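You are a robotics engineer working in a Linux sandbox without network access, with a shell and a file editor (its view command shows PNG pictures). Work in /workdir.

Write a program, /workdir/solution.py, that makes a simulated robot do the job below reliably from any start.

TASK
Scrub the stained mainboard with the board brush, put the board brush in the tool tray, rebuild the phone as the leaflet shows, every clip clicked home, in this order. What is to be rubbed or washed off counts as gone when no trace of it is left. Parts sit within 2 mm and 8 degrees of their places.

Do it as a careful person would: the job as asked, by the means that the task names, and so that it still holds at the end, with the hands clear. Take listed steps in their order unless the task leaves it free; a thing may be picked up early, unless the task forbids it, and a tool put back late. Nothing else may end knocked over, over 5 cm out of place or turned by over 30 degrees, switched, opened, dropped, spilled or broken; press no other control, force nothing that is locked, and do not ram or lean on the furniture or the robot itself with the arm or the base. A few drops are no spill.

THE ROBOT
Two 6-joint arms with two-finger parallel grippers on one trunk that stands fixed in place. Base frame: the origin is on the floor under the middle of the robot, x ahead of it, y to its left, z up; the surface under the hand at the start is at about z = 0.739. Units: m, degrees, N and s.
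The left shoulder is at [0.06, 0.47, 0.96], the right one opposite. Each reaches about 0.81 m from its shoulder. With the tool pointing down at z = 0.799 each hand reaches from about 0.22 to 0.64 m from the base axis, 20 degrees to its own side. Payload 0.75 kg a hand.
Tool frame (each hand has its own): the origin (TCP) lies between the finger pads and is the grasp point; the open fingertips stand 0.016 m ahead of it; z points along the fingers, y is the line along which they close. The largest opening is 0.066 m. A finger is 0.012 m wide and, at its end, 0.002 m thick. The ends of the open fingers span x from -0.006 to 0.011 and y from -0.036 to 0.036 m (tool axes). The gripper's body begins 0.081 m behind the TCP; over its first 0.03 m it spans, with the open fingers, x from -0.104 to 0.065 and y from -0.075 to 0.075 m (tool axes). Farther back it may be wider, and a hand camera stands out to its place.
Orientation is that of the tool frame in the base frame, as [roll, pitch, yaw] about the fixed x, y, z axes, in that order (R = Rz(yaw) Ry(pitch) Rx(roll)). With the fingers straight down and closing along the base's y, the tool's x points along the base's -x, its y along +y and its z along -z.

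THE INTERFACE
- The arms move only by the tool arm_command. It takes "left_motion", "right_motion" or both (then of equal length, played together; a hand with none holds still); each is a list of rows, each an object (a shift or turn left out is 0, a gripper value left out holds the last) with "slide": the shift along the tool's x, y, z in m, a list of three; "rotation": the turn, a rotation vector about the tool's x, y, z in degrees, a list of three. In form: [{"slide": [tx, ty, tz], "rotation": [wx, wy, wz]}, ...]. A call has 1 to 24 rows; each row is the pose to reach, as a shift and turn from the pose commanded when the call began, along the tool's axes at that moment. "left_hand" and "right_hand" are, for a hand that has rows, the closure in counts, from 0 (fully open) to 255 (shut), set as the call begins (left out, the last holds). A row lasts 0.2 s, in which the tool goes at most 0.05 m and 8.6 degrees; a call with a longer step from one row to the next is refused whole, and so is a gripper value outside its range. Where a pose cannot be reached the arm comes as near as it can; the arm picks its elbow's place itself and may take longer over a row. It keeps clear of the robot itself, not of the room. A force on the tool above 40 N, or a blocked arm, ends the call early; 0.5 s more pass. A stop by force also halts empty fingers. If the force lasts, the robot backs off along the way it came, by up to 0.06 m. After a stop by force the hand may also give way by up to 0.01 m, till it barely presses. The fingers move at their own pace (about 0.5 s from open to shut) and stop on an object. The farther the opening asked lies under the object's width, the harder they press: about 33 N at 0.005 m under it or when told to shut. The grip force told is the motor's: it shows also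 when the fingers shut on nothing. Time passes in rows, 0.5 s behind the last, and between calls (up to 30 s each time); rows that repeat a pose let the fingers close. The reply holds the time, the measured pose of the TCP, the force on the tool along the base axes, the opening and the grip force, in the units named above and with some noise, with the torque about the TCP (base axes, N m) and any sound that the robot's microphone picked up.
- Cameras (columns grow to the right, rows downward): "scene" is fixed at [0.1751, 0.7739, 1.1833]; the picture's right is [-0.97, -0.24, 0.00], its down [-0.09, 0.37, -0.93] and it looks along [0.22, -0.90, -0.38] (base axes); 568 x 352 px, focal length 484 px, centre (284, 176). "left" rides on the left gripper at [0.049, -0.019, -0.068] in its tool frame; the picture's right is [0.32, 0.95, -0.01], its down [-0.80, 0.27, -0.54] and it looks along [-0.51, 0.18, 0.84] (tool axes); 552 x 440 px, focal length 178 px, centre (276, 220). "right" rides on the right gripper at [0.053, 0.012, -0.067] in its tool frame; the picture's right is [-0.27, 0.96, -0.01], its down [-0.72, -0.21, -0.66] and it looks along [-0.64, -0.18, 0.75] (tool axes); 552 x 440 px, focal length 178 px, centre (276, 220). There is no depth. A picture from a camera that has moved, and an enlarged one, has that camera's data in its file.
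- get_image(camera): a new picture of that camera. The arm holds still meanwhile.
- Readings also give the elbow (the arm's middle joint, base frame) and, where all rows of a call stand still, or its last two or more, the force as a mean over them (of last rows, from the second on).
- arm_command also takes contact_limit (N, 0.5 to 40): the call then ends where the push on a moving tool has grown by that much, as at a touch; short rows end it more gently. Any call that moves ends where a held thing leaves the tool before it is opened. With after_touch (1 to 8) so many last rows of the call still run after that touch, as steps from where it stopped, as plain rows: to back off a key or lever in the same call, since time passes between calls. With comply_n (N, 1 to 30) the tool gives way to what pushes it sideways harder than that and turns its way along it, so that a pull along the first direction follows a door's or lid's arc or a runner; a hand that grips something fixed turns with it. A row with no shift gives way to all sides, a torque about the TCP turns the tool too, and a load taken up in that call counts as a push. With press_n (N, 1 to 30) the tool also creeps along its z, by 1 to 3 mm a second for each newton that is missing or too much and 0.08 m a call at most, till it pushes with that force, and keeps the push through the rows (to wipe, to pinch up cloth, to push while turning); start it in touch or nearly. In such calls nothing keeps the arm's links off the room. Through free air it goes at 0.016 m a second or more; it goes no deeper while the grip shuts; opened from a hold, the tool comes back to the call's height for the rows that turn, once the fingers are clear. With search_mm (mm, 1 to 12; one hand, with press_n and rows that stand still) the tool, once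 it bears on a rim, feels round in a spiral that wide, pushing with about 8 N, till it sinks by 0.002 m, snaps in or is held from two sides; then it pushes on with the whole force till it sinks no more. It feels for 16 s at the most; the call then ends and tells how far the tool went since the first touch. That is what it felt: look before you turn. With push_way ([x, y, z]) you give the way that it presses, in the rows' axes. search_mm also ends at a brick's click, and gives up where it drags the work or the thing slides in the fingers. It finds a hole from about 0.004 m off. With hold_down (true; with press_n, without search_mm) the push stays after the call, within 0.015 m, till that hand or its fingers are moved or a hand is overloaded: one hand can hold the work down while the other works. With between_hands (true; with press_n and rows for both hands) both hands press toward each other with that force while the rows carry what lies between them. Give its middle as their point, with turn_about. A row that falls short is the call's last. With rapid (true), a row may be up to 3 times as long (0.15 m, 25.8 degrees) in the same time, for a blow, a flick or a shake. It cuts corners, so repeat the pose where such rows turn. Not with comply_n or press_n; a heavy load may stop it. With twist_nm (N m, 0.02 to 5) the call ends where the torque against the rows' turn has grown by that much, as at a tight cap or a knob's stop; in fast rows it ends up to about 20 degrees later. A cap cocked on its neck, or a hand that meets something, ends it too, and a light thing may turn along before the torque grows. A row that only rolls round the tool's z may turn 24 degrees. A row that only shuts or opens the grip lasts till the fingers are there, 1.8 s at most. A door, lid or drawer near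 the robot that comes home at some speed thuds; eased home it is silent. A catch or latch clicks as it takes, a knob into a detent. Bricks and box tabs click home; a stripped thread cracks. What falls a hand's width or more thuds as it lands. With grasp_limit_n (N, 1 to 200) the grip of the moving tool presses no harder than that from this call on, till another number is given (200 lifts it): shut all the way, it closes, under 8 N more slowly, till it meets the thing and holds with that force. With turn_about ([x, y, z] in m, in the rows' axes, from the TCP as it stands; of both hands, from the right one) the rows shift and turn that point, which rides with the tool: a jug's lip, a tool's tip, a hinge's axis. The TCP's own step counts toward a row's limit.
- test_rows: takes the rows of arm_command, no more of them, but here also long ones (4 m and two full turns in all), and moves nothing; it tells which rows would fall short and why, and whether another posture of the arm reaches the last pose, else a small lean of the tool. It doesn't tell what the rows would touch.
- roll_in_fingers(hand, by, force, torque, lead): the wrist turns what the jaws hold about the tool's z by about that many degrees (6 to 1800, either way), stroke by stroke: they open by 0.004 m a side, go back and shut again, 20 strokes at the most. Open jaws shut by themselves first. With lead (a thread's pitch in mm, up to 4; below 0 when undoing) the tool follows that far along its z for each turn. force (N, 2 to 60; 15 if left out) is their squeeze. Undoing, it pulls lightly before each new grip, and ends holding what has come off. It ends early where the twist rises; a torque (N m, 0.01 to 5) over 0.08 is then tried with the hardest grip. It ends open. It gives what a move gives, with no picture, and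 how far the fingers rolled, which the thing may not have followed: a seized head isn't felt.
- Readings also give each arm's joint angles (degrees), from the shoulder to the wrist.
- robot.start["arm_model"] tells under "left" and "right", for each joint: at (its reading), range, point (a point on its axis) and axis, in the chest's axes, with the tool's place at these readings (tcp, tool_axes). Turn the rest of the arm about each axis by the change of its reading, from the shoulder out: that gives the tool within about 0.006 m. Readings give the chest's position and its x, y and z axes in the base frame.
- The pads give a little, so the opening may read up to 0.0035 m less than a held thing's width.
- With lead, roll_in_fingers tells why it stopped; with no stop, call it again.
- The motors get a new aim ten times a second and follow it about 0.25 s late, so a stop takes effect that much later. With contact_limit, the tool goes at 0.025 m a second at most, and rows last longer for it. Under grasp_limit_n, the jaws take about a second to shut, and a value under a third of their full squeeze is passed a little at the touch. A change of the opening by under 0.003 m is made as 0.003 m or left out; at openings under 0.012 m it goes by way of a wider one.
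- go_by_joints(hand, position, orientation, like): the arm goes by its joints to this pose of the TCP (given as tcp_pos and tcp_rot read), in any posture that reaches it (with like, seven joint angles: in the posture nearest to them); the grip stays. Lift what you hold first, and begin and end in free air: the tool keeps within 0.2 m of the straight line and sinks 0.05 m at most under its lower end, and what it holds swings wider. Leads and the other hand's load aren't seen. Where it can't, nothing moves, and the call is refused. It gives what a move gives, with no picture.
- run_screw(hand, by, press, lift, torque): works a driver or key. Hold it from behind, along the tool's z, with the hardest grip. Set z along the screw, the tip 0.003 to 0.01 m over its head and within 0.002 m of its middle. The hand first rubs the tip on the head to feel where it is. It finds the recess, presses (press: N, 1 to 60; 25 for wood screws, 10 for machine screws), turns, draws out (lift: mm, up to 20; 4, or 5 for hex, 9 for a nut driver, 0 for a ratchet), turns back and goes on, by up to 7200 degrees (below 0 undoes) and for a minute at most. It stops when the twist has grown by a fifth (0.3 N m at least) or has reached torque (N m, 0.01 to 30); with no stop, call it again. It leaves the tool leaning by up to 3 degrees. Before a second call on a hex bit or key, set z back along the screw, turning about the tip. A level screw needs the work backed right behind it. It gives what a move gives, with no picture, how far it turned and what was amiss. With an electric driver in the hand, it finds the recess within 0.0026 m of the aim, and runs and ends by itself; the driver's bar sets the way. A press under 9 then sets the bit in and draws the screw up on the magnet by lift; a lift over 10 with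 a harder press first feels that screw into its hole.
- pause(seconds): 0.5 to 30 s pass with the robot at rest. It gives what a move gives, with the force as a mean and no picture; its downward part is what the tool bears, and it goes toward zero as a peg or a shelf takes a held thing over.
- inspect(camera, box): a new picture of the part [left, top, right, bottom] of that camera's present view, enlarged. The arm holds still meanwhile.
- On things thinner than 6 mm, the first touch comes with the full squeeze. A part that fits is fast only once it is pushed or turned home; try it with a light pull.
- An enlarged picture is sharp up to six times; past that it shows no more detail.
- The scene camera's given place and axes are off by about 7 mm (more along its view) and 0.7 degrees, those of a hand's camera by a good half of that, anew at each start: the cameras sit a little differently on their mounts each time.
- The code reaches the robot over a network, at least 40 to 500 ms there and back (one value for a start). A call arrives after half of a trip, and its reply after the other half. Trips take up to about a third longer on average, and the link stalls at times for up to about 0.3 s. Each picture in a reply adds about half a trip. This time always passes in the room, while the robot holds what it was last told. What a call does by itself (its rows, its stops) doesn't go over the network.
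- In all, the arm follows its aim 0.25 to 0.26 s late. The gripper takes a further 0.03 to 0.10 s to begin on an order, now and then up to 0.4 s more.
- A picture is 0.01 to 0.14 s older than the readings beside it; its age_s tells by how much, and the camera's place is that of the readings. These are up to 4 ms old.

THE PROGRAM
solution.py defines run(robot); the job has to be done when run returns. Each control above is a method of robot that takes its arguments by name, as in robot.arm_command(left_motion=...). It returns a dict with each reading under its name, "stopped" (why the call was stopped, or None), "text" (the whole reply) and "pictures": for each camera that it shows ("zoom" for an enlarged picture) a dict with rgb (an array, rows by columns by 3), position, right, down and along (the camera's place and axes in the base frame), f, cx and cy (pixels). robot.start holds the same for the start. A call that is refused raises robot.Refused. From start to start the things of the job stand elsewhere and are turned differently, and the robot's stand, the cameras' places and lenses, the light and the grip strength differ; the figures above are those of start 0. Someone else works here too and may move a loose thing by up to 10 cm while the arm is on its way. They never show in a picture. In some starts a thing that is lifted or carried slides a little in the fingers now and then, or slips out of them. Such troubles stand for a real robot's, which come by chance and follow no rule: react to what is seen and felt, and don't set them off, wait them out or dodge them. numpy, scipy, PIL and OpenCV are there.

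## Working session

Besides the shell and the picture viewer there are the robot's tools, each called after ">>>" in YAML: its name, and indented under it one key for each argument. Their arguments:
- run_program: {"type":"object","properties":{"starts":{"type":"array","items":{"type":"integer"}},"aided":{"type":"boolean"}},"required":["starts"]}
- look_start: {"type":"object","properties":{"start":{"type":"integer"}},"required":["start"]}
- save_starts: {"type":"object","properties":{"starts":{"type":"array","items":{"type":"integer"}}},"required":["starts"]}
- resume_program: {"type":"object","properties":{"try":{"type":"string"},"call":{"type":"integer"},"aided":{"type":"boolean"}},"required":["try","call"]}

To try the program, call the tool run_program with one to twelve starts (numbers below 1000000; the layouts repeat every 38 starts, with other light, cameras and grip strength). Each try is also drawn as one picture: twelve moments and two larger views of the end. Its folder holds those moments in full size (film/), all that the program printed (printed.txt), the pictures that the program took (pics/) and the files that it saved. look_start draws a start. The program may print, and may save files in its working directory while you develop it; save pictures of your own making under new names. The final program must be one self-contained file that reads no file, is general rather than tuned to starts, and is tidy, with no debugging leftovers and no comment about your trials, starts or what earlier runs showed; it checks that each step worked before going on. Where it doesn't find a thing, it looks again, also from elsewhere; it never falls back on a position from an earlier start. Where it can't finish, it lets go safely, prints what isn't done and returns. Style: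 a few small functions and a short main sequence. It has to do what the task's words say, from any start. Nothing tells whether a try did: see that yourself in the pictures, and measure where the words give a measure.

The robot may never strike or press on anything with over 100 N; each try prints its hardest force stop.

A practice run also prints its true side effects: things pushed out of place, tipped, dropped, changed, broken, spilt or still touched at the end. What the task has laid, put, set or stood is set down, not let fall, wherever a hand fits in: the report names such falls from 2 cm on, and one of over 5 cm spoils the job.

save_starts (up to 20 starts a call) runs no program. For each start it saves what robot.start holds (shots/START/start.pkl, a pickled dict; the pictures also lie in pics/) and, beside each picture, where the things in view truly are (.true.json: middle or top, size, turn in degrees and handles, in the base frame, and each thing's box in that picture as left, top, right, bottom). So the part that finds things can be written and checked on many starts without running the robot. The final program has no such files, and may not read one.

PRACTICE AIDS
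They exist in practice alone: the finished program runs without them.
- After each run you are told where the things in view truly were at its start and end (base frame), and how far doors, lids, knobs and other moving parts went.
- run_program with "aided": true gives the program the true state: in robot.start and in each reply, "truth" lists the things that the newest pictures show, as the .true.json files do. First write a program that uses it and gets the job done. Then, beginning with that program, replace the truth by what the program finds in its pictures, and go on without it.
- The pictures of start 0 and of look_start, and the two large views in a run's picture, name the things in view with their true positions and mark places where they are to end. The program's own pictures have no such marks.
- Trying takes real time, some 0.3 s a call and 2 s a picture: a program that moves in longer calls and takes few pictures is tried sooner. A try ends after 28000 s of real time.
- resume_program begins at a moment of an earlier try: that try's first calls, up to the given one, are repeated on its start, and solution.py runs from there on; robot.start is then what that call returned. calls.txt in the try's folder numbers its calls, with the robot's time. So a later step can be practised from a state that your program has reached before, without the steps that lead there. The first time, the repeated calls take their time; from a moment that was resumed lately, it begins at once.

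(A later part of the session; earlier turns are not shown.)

```bash
cd /workdir && wc -l src/*.py && cat src/d_parts.py src/e_arm.py
```

```text
   128 src/a_math.py
   237 src/b_shapes.py
   474 src/c_vision.py
    83 src/d_parts.py
   314 src/e_arm.py
   202 src/f_plan.py
   302 src/g_hand.py
   326 src/h_bench.py
   215 src/i_job.py
   175 src/z_debug.py
  2456 total


# A place to pinch a thing: its middle, direction and width, what speaks against it, and how deep the fingers may go.
Grip = namedtuple("Grip", "x y yaw width against depth", defaults=(0, np.inf))


class Item(Thing):
    """A thing to be carried.

    waist: at what height it is pinched; depth: how far under that the fingertips reach;
    sides: shapes of their own for a thing that looks quite different once it has rolled over.
    """

    def __init__(self, name, fold, grips, waist, depth):
        super().__init__(name, Shape(PRISMS[name]), fold)
        self.grips, self.waist, self.depth = grips, waist, depth
        self.small, self.thin = self.shape.radius < 12, self.shape.face < 2.5
        self.chunky = self.small and not self.thin
        self.sides, self.roll = {0: self.shape}, 0
        self.clutter, self.stops_made = None, 0
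        # since it was last lifted: the grasps tried, the places it was taken to be in, and those where something changed
        self.misses, self.sightings, self.traces = [], [], []
        self.loose = name in ("wide camera", "main camera")


class Part(Item):
    """A part of the phone, with its place in the frame.

    It may be let go a little tipped where no arm gets there otherwise.
    button: the point of it that is pressed; span: how far apart the fingertips stand there, along its x and y.
    """

    def __init__(self, name, seat, *description, button, span=(0, 0), clip=True):
        super().__init__(name, *description)
        self.seats = [pose(seat, 360 * k / self.fold * Z) for k in range(self.fold)]
        self.ways_in = self.seats + [T @ spin(5 * axis) for T in self.seats for axis in (X, -X, Y, -Y) if self.fold < 24]
        self.button, self.span, self.clip = button, span, clip
        self.broad = bool(self.shape.radius > 60)     # it hides the whole frame
        self.laid, self.stuck, self.clicks_before = False, False, None

    def nearest_seat(self, T):
        return max(self.seats, key=lambda seat: seat[:, 0] @ T[:, 0])


def across(length, width):
    return [Grip(0, 0, 0, width), Grip(0, 0, 90, length)]


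def square(width):
    return across(width, width) + [Grip(0, 0, yaw, 1.4 * width, 3) for yaw in (45, 135)]


def around(diameter):
    return [Grip(0, 0, yaw, diameter) for yaw in range(0, 180, 15)]


SCRUBBING_GRIPS = {0: Grip(75, 0, 0, 10.2), 90: Grip(54, -4.5, 0, 6), -90: Grip(54, 4.5, 0, 6), 180: Grip(0, 0, 0, 13)}
HANDLE_GRIPS = [Grip(x, 0, 0, 12, abs(x + 15) / 60) for x in (-15, 10, -55, 45)]


def phone_parts():
    """The parts in the order of the leaflet."""
    return [
        Part("selfie camera", (-67, 6.5, FLOOR), 4, square(7.85), 1.9, 1.4, button=4.2 * Z),
        Part("coin motor", (-67, -24, FLOOR), 24, around(9.8), 2.3, 2.8, button=3.1 * Z, clip=False),
        Part("earpiece", (-67, -8, FLOOR), 2, across(7.4, 13.8), 2.3, 1.4, button=3 * Z, clip=False),
        Part("wide camera", (-48, 22, FLOOR), 4, square(10.75), 3.2, 1.9, button=5.8 * Z),
        Part("main camera", (-63.5, 22, FLOOR), 4, square(12.7), 3.2, 1.9, button=5.9 * Z),
        Part("stained mainboard", (-29.65, 0, FLOOR), 1, [Grip(-12.85, -7, 90, 33), Grip(-20, -9.45, 0, 45.5, 4)],
             1.5, 3, button=(-13, -4, 2.75), span=(18, 16), clip=False),
        Part("loudspeaker", (62.7, 18.4, FLOOR), 2, across(20, 26.6), 2.8, 1.5, button=3.8 * Z, span=(10, 12)),
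        Part("charging board", (62.8, -14.3, FLOOR), 1, across(19.85, 34.85), 1.3, 1.1,
             button=(0, -2, 2.3), span=(10, 9), clip=False),
        Part("flat battery", (13.25, 4.1, FLOOR), 1, [Grip(x, 0, 0, 55.2, (x / 20) ** 2) for x in (0, -14, 14, -28, 28)],
             3, 1.6, button=4.4 * Z, span=(40, 40), clip=False),
        Part("link ribbon", (25.8, -28.3, FLOOR + 2.8), 2, [Grip(0, 0, 0, 6)], 0.9, 1.4, button=1.8 * Z),
        Part("board shield", (-42.3, 0, FLOOR + 3.8), 1, [Grip(0, -5, 90, 32.4), Grip(-7, -8.45, 0, 42.8, 4)], 0.5, 2.4,
             button=(0.5, -2, 0.6), span=(16, 16)),
        Part("fingerprint sensor", (-36, 0, FLOOR + 4.7), 24, around(11.6), 1.1, 2.9, button=1.6 * Z),
        Part("back cover", (0, 0, 8.3), 1, [Grip(-56.5, -9.6, 0, 48.8), Grip(-58.9, 0, 90, 32.3, 2.5, 0.9)], 1.1, 3.2,
             button=2 * Z, span=(30, 30)),
        Part("camera bezel", (-55.6, 21.9, 10.4), 2, [Grip(0, 0, 0, 19, 1, 1), Grip(0, 0, 90, 33.9)], 1.1, 2.4,
             button=1.2 * Z, span=(30.4, 15.4))]


# -------------------------------------------------------------------- arms

class Trouble(Exception):
    """A step did not work."""


class Lost(Exception):
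    """A thing is nowhere to be found."""


def rows_between(A, B, shift, turn):
    """In how many steps of at most this shift and turn the pose A gets to B."""
    move = as_vector(inv(A) @ B)
    return int(max(norm(move[:3]) / shift, norm(move[3:]) / turn)) + 1


def hand_pose(tip, yaw, lean=0, bank=0):
    """The tool pose with the fingertips there, pointing down, leaning toward the heading yaw and banked about it."""
    return pose(tip, yaw * Z) @ spin(bank * X) @ spin((180 - lean) * Y) @ pose(-TIP)


def fingertips(opening, width=TIP_WIDTH):
    """The corners of the fingers' ends, in the tool's axes."""
    return TIP + np.c_[box(width, opening), np.full(4, -0.2)]


def lowest(T, opening=0):
    """How far down the fingertips reach at a tool pose."""
    return apply(T, fingertips(opening))[:, 2].min()


class Arm:
    """One arm, commanded joint by joint so that its sag and friction can be allowed for."""
    # Command minus angle, in the middle of the friction, for the levers of the upper arm, the forearm and the hand.
    SAG = -np.array([[0, 0, 0], [.96, .64, .13], [0, .45, .08], [0, 0, 0], [0, 0, .35], [0, 0, 0]])
    FRICTION = np.array([.33, .66, .42, .14, .12, .27])     # half the dead band; the shoulder's per degree of sag
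    SCATTER = np.array([.06, .12, .18, .14, .2, .12])       # of where a joint comes to rest
    CREEP = np.array([.015, .01, .01, .2, .2, .15])         # the step at which the friction builds up
    STIFFNESS = np.radians([76, 210, 225, 36, 78, 18]) * 1000     # N mm per degree
    LIFT_LIMIT = 69.9

    def __init__(self, robot, belief, side):
        self.robot, self.belief, self.side = robot, belief, side
        self.slot, self.load, self.clicks, self.q = belief.reserve(len(belief.ARM_DOUBT)), None, 0, 0
        belief.lasting += list(self.slot)
        self.fence = SHOULDER["right"][1]       # how far to the right it goes of its own accord
        self.read(robot.start)
        picture = robot.start["pictures"][side]
        self.focal, self.middle = picture["f"], np.array([picture["cx"], picture["cy"]])
        self.given_mount, self.mount_readings = inv(forward(side, self.q)) @ camera_pose(picture), []
        self.command, self.trim, self.friction = self.q, np.zeros(6), self.FRICTION
        self.steady = False     # whether the command lets the heavy joints rest; else they may creep on
        self.trim_doubt, self.friction_doubt = (0.5 * self.SCATTER) ** 2, (0.12 * self.FRICTION) ** 2
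        self.fingers = Thing("fingers", None)
        belief.put(self.fingers, np.eye(4), np.zeros(6), self)

    def call(self, control, **arguments):
        try:
            reply = getattr(self.robot, control)(**arguments)
        except self.robot.Refused as refusal:
            raise Trouble(f"{control} was refused: {refusal}") from None
        heard = "".join(line for line in reply["text"].splitlines() if line.startswith("heard"))
        self.clicks += heard.count("snap") - heard.count("pop")
        return reply

    # what is known about it

    def read(self, reply):
        def value(name):
            return np.array(reply[f"{self.side}_{name}"], float)
        before, self.q = self.q, np.delete(value("joint angles"), 2)
        self.travel = min(1, norm((self.q - before) * [1, 1, .5, 1, .5, .3]) / 30)
        self.belief.loosen(self.slot, np.sqrt(self.travel) * self.belief.ARM_DRIFT)
        self.poses = [pose(value("tcp_pos") * 1000,
                           Rotation.from_euler("xyz", value("tcp_rot"), degrees=True).as_rotvec(degrees=True))]
        self.angles, self.force, self.opening = self.q, value("contact_force"), 1000 * value("opening")
        self.squeeze, self.reply, self.view = value("finger_force"), reply, View()
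        self.fuse()

    def fuse(self):
        """The joint angles that agree best with all readings taken at this posture."""
        back = inv(forward(self.side, self.angles))
        weight = np.sqrt(len(self.poses)) / np.array([.12, .12, .12, .05, .05, .05])
        miss = np.mean([as_vector(back @ T) for T in self.poses], 0)
        A = np.r_[jacobian(self.side, self.angles) * weight[:, None], np.eye(6) / 0.04]
        self.q = self.angles + np.linalg.lstsq(A, np.r_[miss * weight, np.zeros(6)], rcond=None)[0]

    @staticmethod
    def levers(q):
        return np.sin(np.radians([q[1] + 11, q[1] + q[2], q[1] + q[2] + q[4]]))

    def bending(self, q):
        """How each offset and bend of the error model shows in the joints."""
        return np.c_[np.eye(6), np.eye(6)[:, [1, 2, 4]] * (self.levers(q) - [.85, .95, 0])]

    def sensitivity(self):
        J = jacobian(self.side, self.q + self.offsets(self.q))
        return np.c_[J @ self.bending(self.q), np.r_[self.tool[:3, :3].T, np.zeros((3, 3))]]

    def offsets(self, q):
        return self.bending(q) @ self.belief.state[self.slot[:9]]

    def pose_at(self, q):
        return pose(self.belief.state[self.slot[9:12]]) @ forward(self.side, q + self.offsets(q))

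    def joints_for(self, T):
        q = inverse(self.side, pose(-self.belief.state[self.slot[9:12]]) @ T)
        return q - self.offsets(q - self.offsets(q))

    @property
    def tool(self):
        return self.pose_at(self.q)

    @property
    def tip(self):
        return apply(self.tool, TIP)

    @property
    def lowest(self):
        return lowest(self.tool, self.opening)

    @property
    def mount(self):
        return self.given_mount @ nudge(self.belief.state[self.slot[12:]])

    @property
    def eye(self):
        return self.tool @ self.mount

    # its camera

    def snap(self, point=None, size=0):
        """Add a picture to the view from this posture: whole, or enlarged to a patch of that size at the point."""
        while self.travel > 0.01:
            self.read(self.call("pause", seconds=0.5))
        if point is None:
            picture = self.call("get_image", camera=self.side)["pictures"][self.side]
        else:
            seen = apply(inv(self.eye), point)
            scale = self.focal / max(seen[2], 10)
            half = self.middle * np.clip(size * scale / (2 * self.middle[1]), 1 / 6, 1)
            centre = np.clip(seen[:2] * scale + self.middle, half, 2 * self.middle - half)
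            box = [float(v) for v in np.r_[centre - half, centre + half]]
            picture = self.call("inspect", camera=self.side, box=box)["pictures"]["zoom"]
        told = camera_pose(picture) @ inv(self.given_mount)
        self.mount_readings.append(as_vector(inv(told) @ self.poses[0]))
        self.poses.append(told @ nudge(np.mean(self.mount_readings, 0)))
        self.fuse()
        self.view.add(picture)
        DEBUG.picture(self, picture)

    def sight(self, hiding=()):
        """The view from this posture, but for what the fingers and these things hide, and its eye."""
        bodies = [apply(self.tool, blade) for blade in Fingers(self.opening).blades(60)]
        bodies += [apply(thing.place, thing.shape.hull + np.sign(thing.shape.hull) * [2.5, 2.5, 0]) for thing in hiding]
        self.view.screen_off([apply(inv(self.eye), body) for body in bodies])
        return self.view, self.eye

    def hints(self, thing, within, yaws=(-6, -3, 0, 3, 6)):
        """Poses before the camera that a search for a thing finds within so many mm of its place."""
        (T, _, S), shape = self.belief.expect(self, thing), thing.shape
        ray = inv(T)[:3, 3]
        doubt = np.sqrt(ray @ S[:3, :3] @ ray) / (ray @ ray)
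        planes = [pose(k * doubt * T[:3, 3]) @ T @ pose(shape.face * Z)
                  for k in ((-1.6, -0.8, 0, 0.8, 1.6) if doubt * shape.radius > 1.5 * shape.step else (0,))]
        return [None] + [Survey.near(self.view, plane, shape, within).find(shape, yaws)[0][1] for plane in planes]

    def see(self, thing, least=0.35, within=0, hiding=(), **options):
        """Match a thing in the pictures taken at this posture. Gives the share of its edges found, or 0."""
        if thing is not self.fingers:
            self.sight(hiding)
        return self.belief.observe(self, self.view, thing, least, self.hints(thing, within, **options) if within else [None])

    # its motion

    def dead_band(self, q):
        """What the friction's measure is multiplied by: the shoulder's grows with its load."""
        return np.array([1, -self.SAG[1] @ self.levers(q), 1, 1, 1, 1])

    def lead(self, q, ways=0, force=np.zeros(3)):
        """The command that brings the joints, moving these ways, to these angles with the fingertips exerting a force."""
        force = force @ forward(self.side, q)[:3, :3]
        give = np.degrees(jacobian(self.side, q).T) @ np.r_[force, np.radians(np.cross(TIP, force))] / self.STIFFNESS
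        return q + self.SAG @ self.levers(q) + self.trim + ways * self.friction * self.dead_band(q) + give

    def swing(self, T):
        """Go through free air by the joints. This also sets the command to a known pose."""
        q = self.lead(self.joints_for(T))
        aim = forward(self.side, q)
        angles = Rotation.from_matrix(aim[:3, :3]).as_euler("xyz", degrees=True)
        self.read(self.call("go_by_joints", hand=self.side, position=list(aim[:3, 3] / 1000), orientation=list(angles),
                            like=list(np.insert(q, 2, 0))))
        self.command, self.steady = q, False

    def send(self, commands, opening=None, **options):
        """Play rows of joint commands."""
        if opening is not None:
            options[f"{self.side}_hand"] = int(round(255 * np.clip(1 - opening / 66, 0, 1)))
        rows, self.steady = [self.command], self.steady and np.array_equal(commands[-1], self.command)
        for q in np.minimum(commands, [360, self.LIFT_LIMIT, 360, 360, 360, 360]):
            n = rows_between(forward(self.side, rows[-1]), forward(self.side, q), 46, 8)
            rows += list(np.linspace(rows[-1], q, n + 1)[1:])
        for k in range(1, len(rows), 24):
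            chunk, back = rows[k:k + 24], inv(forward(self.side, self.command))
            moves = [as_vector(back @ forward(self.side, q)) for q in chunk]
            options[f"{self.side}_motion"] = [{"slide": list(m[:3] / 1000), "rotation": list(m[3:])} for m in moves]
            self.read(self.call("arm_command", **options))
            self.command = self.q if self.reply["stopped"] else chunk[-1]
            DEBUG.move(self)
            if self.reply["stopped"] and (self.load or "left the tool" not in self.reply["stopped"]):
                raise Trouble(self.reply["stopped"])
            if self.load and self.opening < 2:
                raise Trouble(f"the {self.load.name} left the tool")
            if self.reply["stopped"]:
                return self.send(rows[k:])
            if "out of reach" in self.reply["text"]:
                self.swing(pose([2, 0, 2]) @ self.tool)

    def bearing(self, q, force):
        """The command under which the joints stay at these angles while the fingertips bear down with a force."""
        return self.lead(q, np.sign(force) * np.eye(6)[1], -force * Z)

    def grip(self, opening, rows=3, force=0, **options):
        self.send([self.command if self.steady and not force else self.bearing(self.q, force)] * rows, opening, **options)

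    def go(self, *goals, pace=30, force=0, **options):
        """Move the tool in straight lines through these poses, easing out of the first and into the last."""
        poses = [self.tool]
        for start, goal in zip([self.tool, *goals], goals):
            n = rows_between(start, goal, pace, 6.5)
            poses += [between(start, goal, step / n) for step in range(1, n + 1)]
        poses[1:1] = [between(*poses[:2], 0.3)]
        poses[-1:-1] = [between(*poses[-2:], 0.65)]
        path = [self.joints_for(T) for T in poses[1:]]
        ways = np.tanh(np.diff([self.q, *path], axis=0) / self.CREEP)
        self.send([self.lead(q, way, -force * Z) for q, way in zip(path, ways)], **options)

    def rise(self, height, pace=6):
        self.go(raised(self.tool, height), pace=pace)

    def adjust(self, step):
        """Make one small step of the joints, and learn their trim and friction from the miss."""
        before, way = self.q, np.tanh(step / self.CREEP)
        command = self.lead(before + step, way)
        if abs(command - self.command)[:3].max() < 0.15 and not step[1]:
            # The motors ignore a command that barely changes, so vary the shoulder's within its dead band.
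            command[1] += np.copysign(0.2, command[1] - self.command[1])
        self.send([command])
        self.steady = not step[:3].any()
        stuck = (abs(self.q - before) < 0.04) * [1, 1, 1, 0, 0, 1]
        miss, way = (before + step - self.q + 0.1 * way * stuck).clip(-.5, .5), way * self.dead_band(before)
        gain = (step != 0) / (self.trim_doubt + way ** 2 * self.friction_doubt + self.SCATTER ** 2)
        self.trim = (self.trim + gain * self.trim_doubt * miss).clip(-2.5 * self.SCATTER, 2.5 * self.SCATTER)
        self.friction = (self.friction + gain * self.friction_doubt * way * miss).clip(*np.outer([.5, 1.6], self.FRICTION))
        self.trim_doubt = self.trim_doubt * (1 - gain * self.trim_doubt) + (0.02 * self.FRICTION) ** 2
        self.friction_doubt = self.friction_doubt * (1 - gain * way ** 2 * self.friction_doubt) + (0.02 * self.FRICTION) ** 2

    def linearise(self, goal, points):
        """How the joints shift these points of the tool and turn the tool, and what of that is missing to a goal."""
        T = self.tool
        J = np.kron(np.eye(2), T[:3, :3]) @ jacobian(self.side, self.q + self.offsets(self.q))
        levers = np.radians(np.dot(points, T[:3, :3].T))
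        return (np.vstack([J[:3] + np.cross(J[3:].T, lever).T for lever in levers] + [J[3:]]),
                np.r_[(apply(goal, points) - apply(T, points)).ravel(), as_vector(goal @ inv(T))[3:]])

    def steer(self, goal, points, across, upright, tries, turn=2.5):
        """Adjust the joints till these points of the tool are within so many mm of where the goal has them."""
        scale = np.r_[np.tile([across, across, upright], len(points)), turn, turn, 2.5]
        self.trim_doubt = np.maximum(self.trim_doubt, (0.3 * self.SCATTER) ** 2)
        if rows_between(self.tool, goal, 15, 6) > 1:
            self.go(raised(self.tool, 12), raised(goal, 12), raised(goal, 4), pace=6)
        for attempt in range(tries + 1):
            A, miss = self.linearise(goal, points)
            DEBUG.steer(self, attempt, miss, len(points))
            near = abs(miss / scale).max() < 1 + attempt / tries
            if near and self.steady or attempt == tries:
                DEBUG.steered(self)
                return near
            if attempt == 3 and abs(miss[:-3]).max() > 3.5 + upright:      # the robot may have cut a command short
                self.swing(raised(self.tool, 3))
            else:
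                self.adjust(self.best_step(A / scale[:, None], miss / scale, near or attempt == tries - 1))

    @staticmethod
    def best_step(A, miss, wrist_only):
        """The step that removes the miss with the fewest of the three heavy joints, which stay put when unused."""
        for heavy in ((0, 0, 0), (0, 1, 0), (0, 0, 1), (1, 0, 0), (0, 1, 1), (1, 1, 0), (1, 1, 1)):
            used = A * [*heavy, 1, 1, 1]
            step = np.linalg.solve(used.T @ used + 0.3 * np.eye(6), used.T @ miss)
            if wrist_only or abs(A @ step - miss).max() < 0.85 - 0.15 * sum(heavy):
                break
        return step

    def push(self, force, T):
        """Bear down with this force on what holds the tool up at the pose T."""
        command = self.bearing(self.joints_for(T), force)
        self.send([(self.command + command) / 2, command])

    def drag(self, shift, turn, force=4):
        """Bear down lightly, and pull harder and harder till the fingertips have shifted and turned so far."""
        tips = fingertips(self.opening, 0)[1:3]
        goal = pose(self.tip + shift, turn * Z) @ pose(-self.tip) @ self.tool
        way = unit(self.linearise(goal, tips)[1][:6])
        weight = np.r_[np.ones(6), 0.15, 0.15, 0.15]
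        for pull in np.arange(0.5, 6, 0.6):
            A, miss = self.linearise(goal, tips)
            if miss[:6] @ way < 0.4:
                break
            A = A * weight[:, None] * [1, 0, 1, 1, 1, 1]     # the shoulder has too much friction for this
            step = np.linalg.solve(A.T @ A + 0.01 * np.eye(6), A.T @ (miss * [1, 1, 0, 1, 1, 0, 0, 0, 0.15]))
            self.send([self.lead(self.q + step, np.tanh(step / 0.2), pull * unit(shift) - force * Z)])
            DEBUG.say("   drag", apply(goal, TIP) - self.tip, self.force)
```

```bash
cd /workdir && cat src/f_plan.py src/g_hand.py
```

```text
# ---------------------------------------------------------------- planning

CARRY = 46      # how high over the table the fingertips travel
BODY = np.c_[polygon(65, 25, 0, 50, -104, 25, -104, -25, 0, -50, 65, -25), np.full(6, -81)]    # the gripper's corners
CAMERA = np.array([51, 0, -68])
SHANKS = np.concatenate([Fingers(20).blades(length) for length in (25, 50)])[:, [4, 7]].reshape(-1, 3)


def hand_angles(T):
    """The yaw, the lean and the bank of a tool pose."""
    return heading(T[:, 1]) - 90, heading(-T[2, [2, 0]]), np.degrees(np.arcsin(T[2, 1]))


def spread(poses, points):
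    """The points at each of many poses."""
    return points @ np.swapaxes(poses[..., :3, :3], -1, -2) + poses[..., None, :3, 3]


def off_trunk(T):
    """How far the gripper's body stays from the robot's own at these tool poses."""
    return (spread(T, BODY) @ [1, 0, 0.3]).min(-1) - 434


def strain(arm, T):
    """How awkward tool poses are for an arm; infinite where it cannot take them."""
    q = inverse(arm.side, T) - arm.offsets(np.array([0, 62, 45, 0, 45, 0]))
    _, lift, elbow, twist, bend, roll = np.moveaxis(abs(q), -1, 0)
    lean = np.degrees(np.arccos(np.clip(-T[..., 2, 2], -1, 1)))
    terms = [lean / 40, (55 - elbow) / 15, (lift - 64) / 4, twist / 70, (28 - bend) / 15, roll / 300, 1 - off_trunk(T) / 35]
    possible = np.all([lift < 70, elbow > 20, twist < 100, bend > 15, bend < 118, roll < 160, lean < 62, terms[-1] < 1], 0)
    return np.where(possible, np.square(np.maximum(terms, 0)).sum(0), np.inf)


def effort(bench, T):
    """The strain of tool poses for each arm; infinite too where the hand would meet the jig or the trays."""
    cost = np.array([strain(arm, T) for arm in bench.arms])
    some = np.isfinite(cost).any(0)
    x, y, z = np.moveaxis(spread(inv(bench.phone.pose) @ T[some], np.r_[BODY, SHANKS]), -1, 0)
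    blocked = ((abs(x) < 102) & (abs(y) < 60) & (z < 7)).any(1) | (z[:, :len(BODY)] < 16 - JIG).any(1)
    cost[:, some] += np.where(blocked, np.inf, 0)
    return cost


def aloft(arm, T, height=CARRY):
    return raised(T, max(0, arm.belief.table + height - apply(T, TIP)[2]))


def in_reach(arm, T, elbow=45):
    """The pose, shifted as far as it takes to keep the hand over the bench, and the elbow bent and off the wall."""
    T = pose([max(0, 25 - off_trunk(T)), max(0, arm.fence - T[1, 3]), 0]) @ T
    inward = pose(-2 * unit((T[:3, 3] - SHOULDER[arm.side]) * [T[0, 3] > 330, 1, 0]))
    while arm.joints_for(T)[2] < elbow:
        T = inward @ T
    while arm.joints_for(T)[1] < -15:
        T = pose(5 * X) @ T
    return T


def route(arm, A, B):
    """Tool poses from A to B along which the wrist stays within its limits and a held thing stays level."""
    (yaw_a, *tilts_a), (yaw_b, *tilts_b) = hand_angles(A), hand_angles(B)
    q_a, q_b = arm.joints_for(A), arm.joints_for(B)
    turn = wrap(yaw_b - yaw_a)
    for turn in (turn, turn - np.copysign(360, turn)):
        a, b = np.r_[apply(A, TIP), yaw_a, tilts_a], np.r_[apply(B, TIP), yaw_a + turn, tilts_b]
        stops = np.linspace(a, b, int(max(norm((b - a)[:3]) / 29, norm((b - a)[3:]) / 6.3)) + 2)
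        path = [in_reach(arm, hand_pose(s[:3], *s[3:]), min(40, q_a[2], q_b[2])) for s in stops[1:-1]] + [B]
        q = np.array([q_a] + [arm.joints_for(T) for T in path])
        if abs(np.diff(q, axis=0)).max() < 45 and abs(q[1:, [3, 5]]).max() < 172 and q[:, 4].max() < 124:
            return path
    return None


def pinch(lean, depth):
    """The tool pose with the blades centred on the origin and their lowest corner so far under it."""
    T = hand_pose(0 * Z, 0, lean)
    T = raised(T, -depth - lowest(T))
    blade = apply(T, np.r_[BLADE_END[1:3], BLADE_END[1:3] + 30 * BLADE_TAPER[1:3]])
    corner = blade[:2, 2].argmin()
    sides = [np.interp(0, blade[i, 2] + [0, 1e-3, 2e-3], blade[i, 0]) for i in ([corner, 0, 2], [corner, 1, 3])]
    return pose(-np.mean(sides) * X) @ T


def on_posts(item, table):
    return tilt(item.pose) < 10 and (POST + TRAY) / 2 < item.pose[2, 3] - table < JIG


def ground(item, table):
    """The height of what is under the fingers beside an item."""
    return (item.pose[2, 3] if tilt(item.pose) < 1.5 else item.foot) - (POST - TRAY) * on_posts(item, table)


def lies_true(item):
    """Whether an item is so large and flat that its tilt can be trusted, and the hand has to follow it."""
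    return isinstance(item, Part) and not item.small


def grasps(bench, item):
    """All ways to pinch an item where it lies: tool poses, widths, and what speaks against each, anywhere and here."""
    options, floor, raised_up = [], ground(item, bench.belief.table), on_posts(item, bench.belief.table)
    for grip in item.grips[:2 if item.roll else None]:
        centre, closing = apply(item.pose, [grip.x, grip.y, item.waist]), (item.pose @ spin(grip.yaw * Z))[:3, 1]
        slope = closing[2] * (lies_true(item) and abs(closing[2]) < 0.55)
        jaws = pose(centre, (heading(closing) - 90) * Z) @ spin(np.degrees(np.arcsin(slope)) * X)
        fingers = Fingers(grip.width + 6).outline()[::7]
        at_corners = raised_up and item.fold == 24 and abs(wrap(heading(closing) - bench.post_yaw, 90)) > 14
        bottom = item.foot + 0.2 if at_corners else floor + abs(slope) * grip.width / 2 + 0.75 * item.chunky
        for lean in range(-40, 51, 5):
            T = pinch(lean, min(item.depth, grip.depth, centre[2] - bottom))
            for flip, shift in product((0, 180), (0,) if item.thin else (0, -3.5, 3.5)):
                G = jaws @ spin(flip * Z) @ pose(shift * X) @ T
                on_item = inv(item.pose) @ G
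                crowded = 1e3 * (grip.against >= 3) if raised_up else 25 * item.clutter(apply(on_item, fingers))
                missed = sum(np.exp(-(norm(as_vector(inv(on_item) @ M)[3:]) / 25) ** 2) for M in item.misses)
                edge_on = item.thin * (max(0, 28 - abs(apply(on_item, CAMERA)[2])) / 6) ** 2
                options.append((G, grip.width, grip.against + abs(shift) / 4,
                                15 * closing[2] ** 2 + crowded + 2 * missed + edge_on + 3 * at_corners))
    starts, widths, against, here = (np.array(column) for column in zip(*options))
    over = hindrance(bench.phone, starts, widths)
    starts[:, 2, 3] += np.minimum(over, item.shape.face / 3) * (len(item.misses) % 2 == 0)
    return starts, widths, against, here + over ** 2


def hindrance(phone, T, widths):
    """How far fingers round things of these widths have to stay over the tool poses T, to clear what is in the phone."""
    tips = spread(inv(phone.pose) @ T, np.array([np.concatenate(Fingers(width + 3).blades(4)) for width in widths]))
    near, over = (abs(tips[..., :2]) < [80, 40]).all(-1).any(-1), np.zeros(T.shape[:-2])
    over[near] = np.maximum(0, -phone.shape.clearance(tips[near], 2.5))
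    return over


def easiest(bench, cost, starts, ends, widths):
    """Of the ways to carry, indexed by arm, end and grasp, the cheapest that a wrist can follow."""
    for a, end, g in zip(*np.unravel_index(np.argsort(cost, None)[:150], cost.shape)):
        arm = bench.arms[a]
        if np.isfinite(cost[a, end, g]) and route(arm, aloft(arm, starts[g]), aloft(arm, ends[end, g])):
            return Carry(arm, starts[g], widths[g], ends[end, g], end, cost[a, end, g])
    return Carry(None, None, 0, None, 0, np.inf)


Carry = namedtuple("Carry", "arm start width end goal cost")


def plan_carry(bench, item, goals, stops=()):
    """The first leg of the easiest way to one of the goals, if need be by way of stops on the table."""
    starts, widths, against, here = grasps(bench, item)
    ends = np.array([*goals, *stops])[:, None] @ inv(item.pose if lies_true(item) else level(item.pose)) @ starts
    cost, is_stop = effort(bench, ends), np.arange(len(ends)) >= len(goals)
    cost[:, ~is_stop] += (hindrance(bench.phone, ends[~is_stop], widths) / 3) ** 2
    rest = np.array([4 * (tilt(goal) > 3) for goal in goals] + [np.inf] * len(stops), float)
    for _ in range(2):
        onward = (cost + rest[:, None]).min(1, keepdims=True) + against
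        rest[is_stop] = 1.5 + 1.5 * item.thin + 2 * item.stops_made + (cost + onward).min((0, 2))[is_stop]
    rest += norm(ends[:, 0, :3, 1] - starts[0, :3, 1], axis=1) * item.shape.radius / 150
    return easiest(bench, (effort(bench, starts) + against + here)[:, None] + cost + rest[:, None], starts, ends, widths)


def plan_turn(bench, item, stops):
    """The carry to one of the stops that turns an item farthest toward upright."""
    starts, widths, against, here = grasps(bench, item)
    options = [(stop[:3, 3] + height * Z, heading(stop[:3, 3] - shoulder), lean) for stop in stops[::len(stops) // 6 + 1]
               for shoulder in SHOULDER.values() for lean in range(-45, 61, 5) for height in (8, 14, 20)]
    ends = np.array([hand_pose(*option) for option in options])
    up = unit(item.pose[:3, 2] @ starts[:, :3, :3] * [1, 0, 1])
    askew = np.degrees(np.arccos(np.clip(ends[:, 2, :3] @ up.T, -1, 1)))
    release = effort(bench, ends) + [(tip[2] - bench.belief.table) / 15 for tip, _, _ in options]
    cost = (effort(bench, starts) + against + here)[:, None] + release[..., None] + askew / 12 + 5 * (askew > 91)
    return easiest(bench, cost, starts, np.broadcast_to(ends[:, None], (*askew.shape, 4, 4)), widths)


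def plan_leg(bench, item, goals):
    """The next carry on an item's way to one of the goals, and whether it is the last."""
    if tilt(item.pose) > (12 if item.shape.radius < SHORT else 50):
        return plan_turn(bench, item, bench.stops(item)), False
    if tilt(item.pose) > 12:
        return plan_carry(bench, item, bench.stops(item)), False
    carry = plan_carry(bench, item, goals)
    if carry.cost > 3 + 2 * item.stops_made:
        carry = plan_carry(bench, item, goals, bench.stops(item))
    item.stops_made += carry.goal >= len(goals)
    return carry, carry.goal < len(goals)


def plan_touch(bench, part):
    """The arm, the tool pose and the opening that best bring a corner of each fingertip onto a part in the phone."""
    T = bench.phone.pose @ part.nearest_seat(inv(bench.phone.pose) @ part.pose)
    point = np.r_[apply(part.pose, part.button)[:2], apply(T, part.button)[2]]
    yaws, leans = np.transpose(list(product(range(0, 360, 15), (-20, -12, 12, 16, 20, 25, 30, 35, 40, 45, 50))))
    poses = np.array([hand_pose(point, heading(part.pose[:, 0]) + yaw, lean) @ pose([-TIP_WIDTH / 2 * np.sign(lean), 0, 0.2])
                      for yaw, lean in zip(yaws, leans)])
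    openings = [(part.span / (abs(spin(yaw * Z)[:2, 1]) + 1e-6)).min() for yaw in yaws]
    room = np.array([bench.phone.shape.clearance(apply(inv(bench.phone.pose) @ G, Fingers(opening).outline()[::3]), 1.5)
                     for G, opening in zip(poses, openings)])
    twisting = (yaws % 90 > 0) * np.ptp(part.span)
    cost = (effort(bench, poses) + 3 * np.minimum(room - 0.3, 0) ** 2 + twisting
            + [np.minimum(strain(arm, raised(poses, -30)), 20) + 0.5 * (arm is not bench.arm) for arm in bench.arms])
    if not np.isfinite(cost.min()):
        raise Trouble(f"no fingertip gets to the {part.name}")
    a, k = np.unravel_index(cost.argmin(), cost.shape)
    return bench.arms[a], poses[k], openings[k]


# ---------------------------------------------------------------- handling

JIG_PLAY = [.5, .5, 0, 0, 0, .4]    # how far a touch may shift and turn the frame in the jig


def travel(arm, T, **options):
    """Bring the tool to a pose over the things on the table."""
    start, end = aloft(arm, arm.tool), aloft(arm, T)
    path = route(arm, start, end)
    if path:
        arm.go(start, *path, pace=16 if arm.load else 30, **options)
    elif arm.load:
        raise Trouble(f"the wrist cannot turn the {arm.load.name} that far")
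    else:
        arm.go(in_reach(arm, aloft(arm, start, 130)))
        arm.swing(in_reach(arm, aloft(arm, end, 130)))
        arm.go(end, **options)
    if T[2, 3] < end[2, 3] - 1:
        arm.go(T, pace=10)


def overlook(arm, point, distance, turn=0, least_lean=0):
    """A tool pose that points at the point from this high over it, leaning as little as the arm's reach allows."""
    yaw = heading(point - SHOULDER[arm.side])
    options = np.array([hand_pose(point, yaw, lean) @ spin(turn * Z) @ pose([-8, 0, -distance / np.cos(np.radians(lean))])
                        for lean in range(least_lean, 55, 5)])
    return in_reach(arm, options[np.argmin(strain(arm, options) + np.arange(len(options)) / 4)], 30)


def viewpoint(arm, T, point, side):
    """A tool pose turned like T, from which the camera sees the point past the fingers, so many degrees to one side."""
    T = aloft(arm, T)
    eye, ray = (T @ arm.mount)[:3, 3], T[:3, :3] @ np.tan(np.radians([-12, side, 45]))
    return in_reach(arm, pose(point - eye - ray * (point - eye)[2] / ray[2]) @ T, 30)


def look(arm, thing, **options):
    arm.snap(thing.middle, 2 * thing.shape.radius + 16 + 2 * options.get("within", 0))
    return arm.see(thing, **options)


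def follow(arm, thing):
    """Look at a thing again, trusting this view most for where it lies across."""
    arm.belief.loosen(thing.slot, [.4, .4, .1, 0, 0, .2])
    if not look(arm, thing, least=0.25):
        raise Trouble(f"the {thing.name} is not where it was")


def examine(arm, thing, T, hiding=(), spare=0):
    """Measure where a thing is from two places, with the hand turned as in T. So many of the views may fail.

    A load is kept on the robot's side of the thing, where the table is within reach.
    """
    for side, within in zip(np.copysign([32, 12], T[0, 1]) if arm.load else (-20, 20), (12, 5)):
        travel(arm, viewpoint(arm, T, apply(T, TIP), side), opening=None if arm.load else 66)
        if thing.shape.radius > 60:
            arm.snap(apply(T, TIP), 100)
        spare -= not look(arm, thing, within=within, hiding=hiding)
        if spare < 0:
            raise Trouble(f"the {thing.name} is not where it was")


def tied(T, thing):
    """A function that gives the pose T, shifted and turned about the vertical as the thing has been since."""
    then = thing.pose
    return lambda: pose(thing.pose[:3, 3], heading((thing.pose @ inv(then))[:, 0]) * Z) @ pose(-then[:3, 3]) @ T


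def alight(arm, T, allowed):
    """Set the fingertips down lightly from just over the pose T, and again if they land more than so many mm off."""
    aim = raised(T, 5)
    for slack in (0, 0.1, 0.2, 0.4, 0.7, np.inf):
        arm.steer(aim, fingertips(arm.opening, 0), 0.6, 1, 15)
        arm.rise(apply(T, TIP)[2] - arm.tip[2] - 0.5, pace=3)
        miss = (arm.tip - apply(T, TIP)) * [1, 1, 0]
        if norm(miss) < allowed + slack:
            break
        aim = pose(-0.5 * miss.clip(-2, 2)) @ aim
        arm.rise(5)
    arm.push(2.5, raised(arm.tool, min(0, apply(T, TIP)[2] + 1.5 - arm.tip[2])))


def feel_ground(arm, item):
    """Set the open fingers down on either side of an item, and so learn how high it lies."""
    floor = ground(item, arm.belief.table)
    arm.rise(floor + 0.5 - arm.lowest, pace=4)
    arm.push(5, arm.tool)
    DEBUG.say("FEEL", item.name, "%.2f" % (arm.lowest - floor), "lean %.0f" % hand_angles(arm.tool)[1], arm.side, arm.force)
    if (-3 if floor < arm.belief.table + JIG else -1.2) < arm.lowest - floor < 3:
        arm.belief.feel(arm, item, arm.lowest - floor)
    arm.push(0.5, arm.tool)


def feel_middle(arm, part, T):
    """Touch the middle of a broad part with the hand turned as in T, and so learn how high it lies."""
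    button = apply(part.pose, part.button)
    T = pose(button - apply(T, TIP)) @ T
    higher = touch(arm, raised(T, button[2] - lowest(T)), 20)
    DEBUG.say("FEEL", part.name, "%.2f" % higher, "lean %.0f" % hand_angles(arm.tool)[1], arm.side, arm.force)
    arm.belief.feel(arm, part, higher)
    arm.rise(12, pace=5)


def reach_round(item, carry, phone):
    """Bring the open fingers round an item. Gives the pose in the tool's axes that it will have once they shut."""
    arm, table, pads = carry.arm, carry.arm.belief.table, fingertips(carry.width)
    raised_up, in_phone, is_part = on_posts(item, table), item.foot > table + JIG + 1.5, isinstance(item, Part)
    landmark = phone if in_phone and item.chunky else item      # single views mistake the frame's ribs for such a part
    grasp, place, item.laid = tied(carry.start, landmark), tied(item.pose, landmark), False
    item.misses.append(inv(item.pose) @ grasp())
    examine(arm, landmark, grasp())
    flat = abs(wrap(tilt(item.pose), 180)) < max(3, 150 / max(15, item.shape.radius))
    if raised_up and is_part and item.broad:
        feel_middle(arm, item, grasp())
    opening = carry.width + 8 + 5 * raised_up - 3 * in_phone
    above = 3 + apply(item.pose, item.shape.hull)[:, 2].max() - lowest(grasp())
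    travel(arm, raised(grasp(), above + 2), opening=opening)
    follow(arm, landmark)
    arm.steer(raised(grasp(), above), pads, 1, 2, 15, turn=0.6 if item.thin else 2.5)
    item.loose = True
    if is_part and flat and (item.thin or not in_phone) and not (raised_up and item.shape.radius > 40):
        feel_ground(arm, item)
    goal = lowest(grasp(), opening)
    if item.thin and not flat:
        arm.rise(goal - 1.5 - arm.lowest, pace=3)
    elif goal > ground(item, table) + 0.6 or abs(arm.lowest - goal) > 1.5:
        arm.rise(goal - arm.lowest, pace=4)
        follow(arm, landmark)
        upright = 0.7 if goal < item.foot - 1 else 0.4 - 0.18 * item.thin + item.roughness[2]
        arm.steer(grasp(), pads * [0.3, 0.5, 1], 0.7 if item.small else 1.3, upright, 20)
        if norm(arm.tip - apply(grasp(), TIP)) > (2.5 if raised_up else 5):
            raise Trouble(f"the fingers do not get round the {item.name}")
    else:
        follow(arm, landmark)
        if item.small and norm((arm.tip - apply(grasp(), TIP))[:2]) > 0.8:
            arm.rise(5)
            alight(arm, grasp(), 0.7)
    if landmark is phone:
        item.pose = place()
    DEBUG.say("before", as_vector(inv(grasp()) @ arm.tool), "low %.2f" % (arm.lowest - item.foot), arm.force)
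    return nudge(as_vector(inv(arm.tool) @ grasp()) * [1, 0, 1, 0, 1, 0]) @ inv(grasp()) @ item.pose


def pick(item, carry, phone):
    """Pinch an item as planned, and lift it. Tells whether the fingers have it squarely."""
    arm, held = carry.arm, reach_round(item, carry, phone)
    height = arm.tip[2]
    arm.grip(0, 6, force=3 * (arm.lowest < ground(item, arm.belief.table) + 0.5), grasp_limit_n=15)
    DEBUG.say("SHUT %s %.1f of %.1f" % (item.name, arm.opening, carry.width))
    squarely = abs(arm.opening + 0.7 - carry.width) < (1.5 if item.small or item.foot > arm.belief.table + JIG else 3.5)
    if arm.opening < 0.5 * min(carry.width, 12) or not squarely and item.foot > arm.belief.table + POST - 4:
        raise Trouble(f"the fingers missed the {item.name}")
    arm.belief.put(item, held, item.roughness + [.5, .5, .2, 1, 1, 1.5], arm)
    arm.load = item
    look(arm, item)
    arm.rise(20)
    DEBUG.say("rose %.1f" % (arm.tip[2] - height))
    if arm.tip[2] < height + 14.5:
        arm.rise(height - arm.tip[2], pace=4)
        let_go(arm, item.place, np.full(6, 3))
        raise Trouble(f"the {item.name} does not come away freely")
    item.misses, item.sightings, item.traces = [], [], []
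    return squarely


def check_load(arm):
    """Measure how the load sits in the fingers, where it may have slid."""
    item, before = arm.load, arm.load.pose
    slide = adjoint(inv(item.pose) @ pose(TIP - 2 * Z)) * [3, 0.5, 3, 3, 12, 3]
    arm.snap(item.middle, 2 * item.shape.radius + 22)
    (T, _, S), view = arm.belief.expect(arm, item), arm.sight()[0]
    still = fit(view, item.shape, T, S + 0.04 ** 2 * slide @ slide.T)[0]
    slid = max(fit(view, item.shape, T, S + slide @ slide.T, hint)[0] for hint in arm.hints(item, 9))
    DEBUG.say("  load %.2f %.2f" % (still, slid))
    for share in (1,) if slid > max(0.4, still + 0.15) else (0.04, 0.2, 1):
        arm.belief.loosen(item.slot, share * slide)
        if arm.see(item, 0.18, within=9 * (share == 1)):
            break
    else:
        raise Trouble(f"the {item.name} is not to be seen in the fingers")
    if tilt(inv(before) @ item.pose) > 22:
        raise Trouble(f"the {item.name} has swung round in the fingers")


def let_go(arm, T, doubt):
    """Open the fingers a little, expect their load at T, and draw them away: sideways first, if one is under it."""
    item, arm.load = arm.load, None
    arm.belief.put(item, T, doubt)
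    arm.grip(arm.opening + 4.5 + 5 * item.roughness[1])
    if abs(hand_angles(arm.tool)[2]) > 30:
        arm.go(pose(-25 * unit(arm.tool[:3, 2] * [1, 1, 0]) + 3 * Z) @ arm.tool, pace=4)
    arm.rise(15)


def set_down(arm, T, floor):
    """Bring the load to the tool pose T, or as near as keeps it and the fingers just off the floor, and let it go."""
    item = arm.load
    lowest = apply(T, np.r_[apply(item.pose, item.shape.hull), BLADE_END])[:, 2].min()
    T = raised(T, max(0, floor + 0.5 - lowest))
    travel(arm, raised(T, 8))
    arm.steer(raised(T, 6), [TIP], 3, 2, 5)
    arm.rise(apply(T, TIP)[2] - arm.tip[2], pace=3)
    let_go(arm, raised(item.place, floor - item.foot), [2, 2, 1, 3, 3, 3])


def rub(arm, spot, width=25):
    """Stroke the held brush to and fro along the x of the pose spot, working across this width."""
    held = inv(arm.load.pose @ BRISTLES[arm.load.roll])
    T = spot @ pose(-width / 2 * Y) @ held
    travel(arm, raised(T, 10), opening=0, grasp_limit_n=200)
    arm.steer(raised(T, 6), [TIP], 1.5, 2, 6)
    arm.rise(-9, pace=3)
    arm.push(3, arm.tool)
    spot = raised(spot, arm.tip[2] - apply(T, TIP)[2])
    floor = arm.tip[2] - 3
    strokes = [spot @ pose([13 * (-1) ** k, y, 0]) @ held
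               for k, y in enumerate(np.arange(-width / 2 - 2, width / 2 + 4, 0.5).clip(-width / 2, width / 2 + 1))]
    for k in range(0, len(strokes), 7):
        arm.go(*strokes[k:k + 7], pace=7, force=3)
        DEBUG.say("  rub", apply(inv(spot) @ arm.load.place, BRISTLES[arm.load.roll][:3, 3]), arm.force, arm.opening)
        if arm.tip[2] < floor or arm.opening < 3.5:
            raise Trouble(f"the {arm.load.name} gives way in the fingers")
    arm.rise(12, pace=4)
    check_load(arm)


def lay_in(arm, phone, seat):
    """Hold the load just over its seat in the phone and let it go."""
    part, corners = arm.load, arm.load.shape.corners()
    gap, play = 1.5, 0.7 if part.thin and part.clip else 0.5

    def over(gap):
        T = seat @ inv(part.pose)
        points = np.vstack([apply(T, Fingers(arm.opening + wider).outline()) for wider in (0, 2.5, 4.5)]
                           + [apply(seat, part.shape.hull)])
        return phone.pose @ raised(T, gap + max(1.8, -phone.shape.clearance(points, 1)))

    def check():
        arm.snap((phone.pose @ seat)[:3, 3], 120)
        check_load(arm)
        arm.belief.loosen(phone.slot, [.2, .2, 0, 0, 0, .15])
        arm.see(phone, hiding=[part])
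        if tilt(inv(arm.tool) @ over(gap)) > 5 and np.isinf(strain(arm, over(gap))):
            raise Trouble(f"the {part.name} has swung round in the fingers")

    arm.belief.loosen(phone.slot, JIG_PLAY)
    examine(arm, phone, over(20), [part], spare=1)
    part.laid = True
    travel(arm, over(6))
    check()
    for _ in range(3):
        if not arm.steer(over(gap), apply(part.pose, corners), 0.6 * play, 0.9, 25):
            gap += 0.6
        check()
        DEBUG.say("hover", as_vector(inv(phone.pose @ seat) @ part.place), arm.force)
        if abs(apply(part.place, corners) - apply(phone.pose @ seat, corners))[:, :2].max() < play:
            break
    let_go(arm, phone.pose @ raised(seat, 1.4), [.7, .7, 1.5, 3, 3, 2])


def misfit(arm, phone, part):
    """Look at a part in the phone from three sides. Gives the motion from its seat to where it lies, if it is seen."""
    shape, seat, sights = part.shape, part.nearest_seat(inv(phone.pose) @ part.pose), []
    arm.belief.loosen(phone.slot, JIG_PLAY)
    for turn in np.array([100, 0, -100]) * np.copysign(1, arm.q[5] * MIRROR[arm.side][5]):
        T = overlook(arm, part.middle, 30 + shape.radius / 2, turn)
        travel(arm, viewpoint(arm, T, part.middle, 20), opening=66)
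        arm.snap(part.middle, 2 * shape.radius + 24)
        seen = look(arm, phone, within=4, hiding=[part])
        sights.append((arm.sight()[0], inv(phone.seen) if seen else inv(phone.pose) @ arm.eye))
    view, eye = sights[0]
    survey = Survey.near(view, inv(eye) @ raised(seat, shape.face + 1), shape, 5)
    starts = seat, inv(phone.pose) @ part.pose, eye @ survey.find(shape, range(-24, 25, 3))[0][1]
    doubt = 1.2, 1.2, .6, 40 / shape.radius, 40 / shape.radius, 3
    quality, T = max((triangulate(shape, sights, start, 0.5, doubt) for start in starts), key=first)
    DEBUG.misfit(arm, part, seat, sights, quality, T, off_colour(shape, sights, T))
    if quality < (0.33 if shape.radius < SHORT else 0.48):
        return None
    arm.belief.put(part, phone.pose @ T, np.ones(6))
    return as_vector(inv(seat) @ T) * [1, 1, 1, 1, 1, part.fold < 24]


def touch(arm, T, opening):
    """Bear down lightly with the fingertips at the pose T. Gives how far over it they come to rest."""
    travel(arm, raised(T, 6), opening=opening)
    alight(arm, T, 1 + opening / 10)
    return arm.lowest - lowest(T)


def press(arm, limit):
    """Bear down harder and harder, up to a force or a step past a click, or till the fingertips slide off."""
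    T, clicks, out = arm.tool, arm.clicks, []
    for force in range(7, limit + 10, 5):
        clicked = arm.clicks > clicks
        arm.push(force, T)
        out.append("%d:%.1f/%d%s" % (force, (arm.tip - apply(T, TIP))[2], arm.force[2], "C" * (arm.clicks - clicks)))
        if clicked or arm.force[2] > limit or norm(arm.tip - apply(T, TIP)) > 3.5:
            break
    DEBUG.say("press", np.round(hand_angles(T)), (arm.tip - apply(T, TIP)) @ spin(hand_angles(T)[0] * Z)[:3, :3], *out)
    arm.push(0, T)
```

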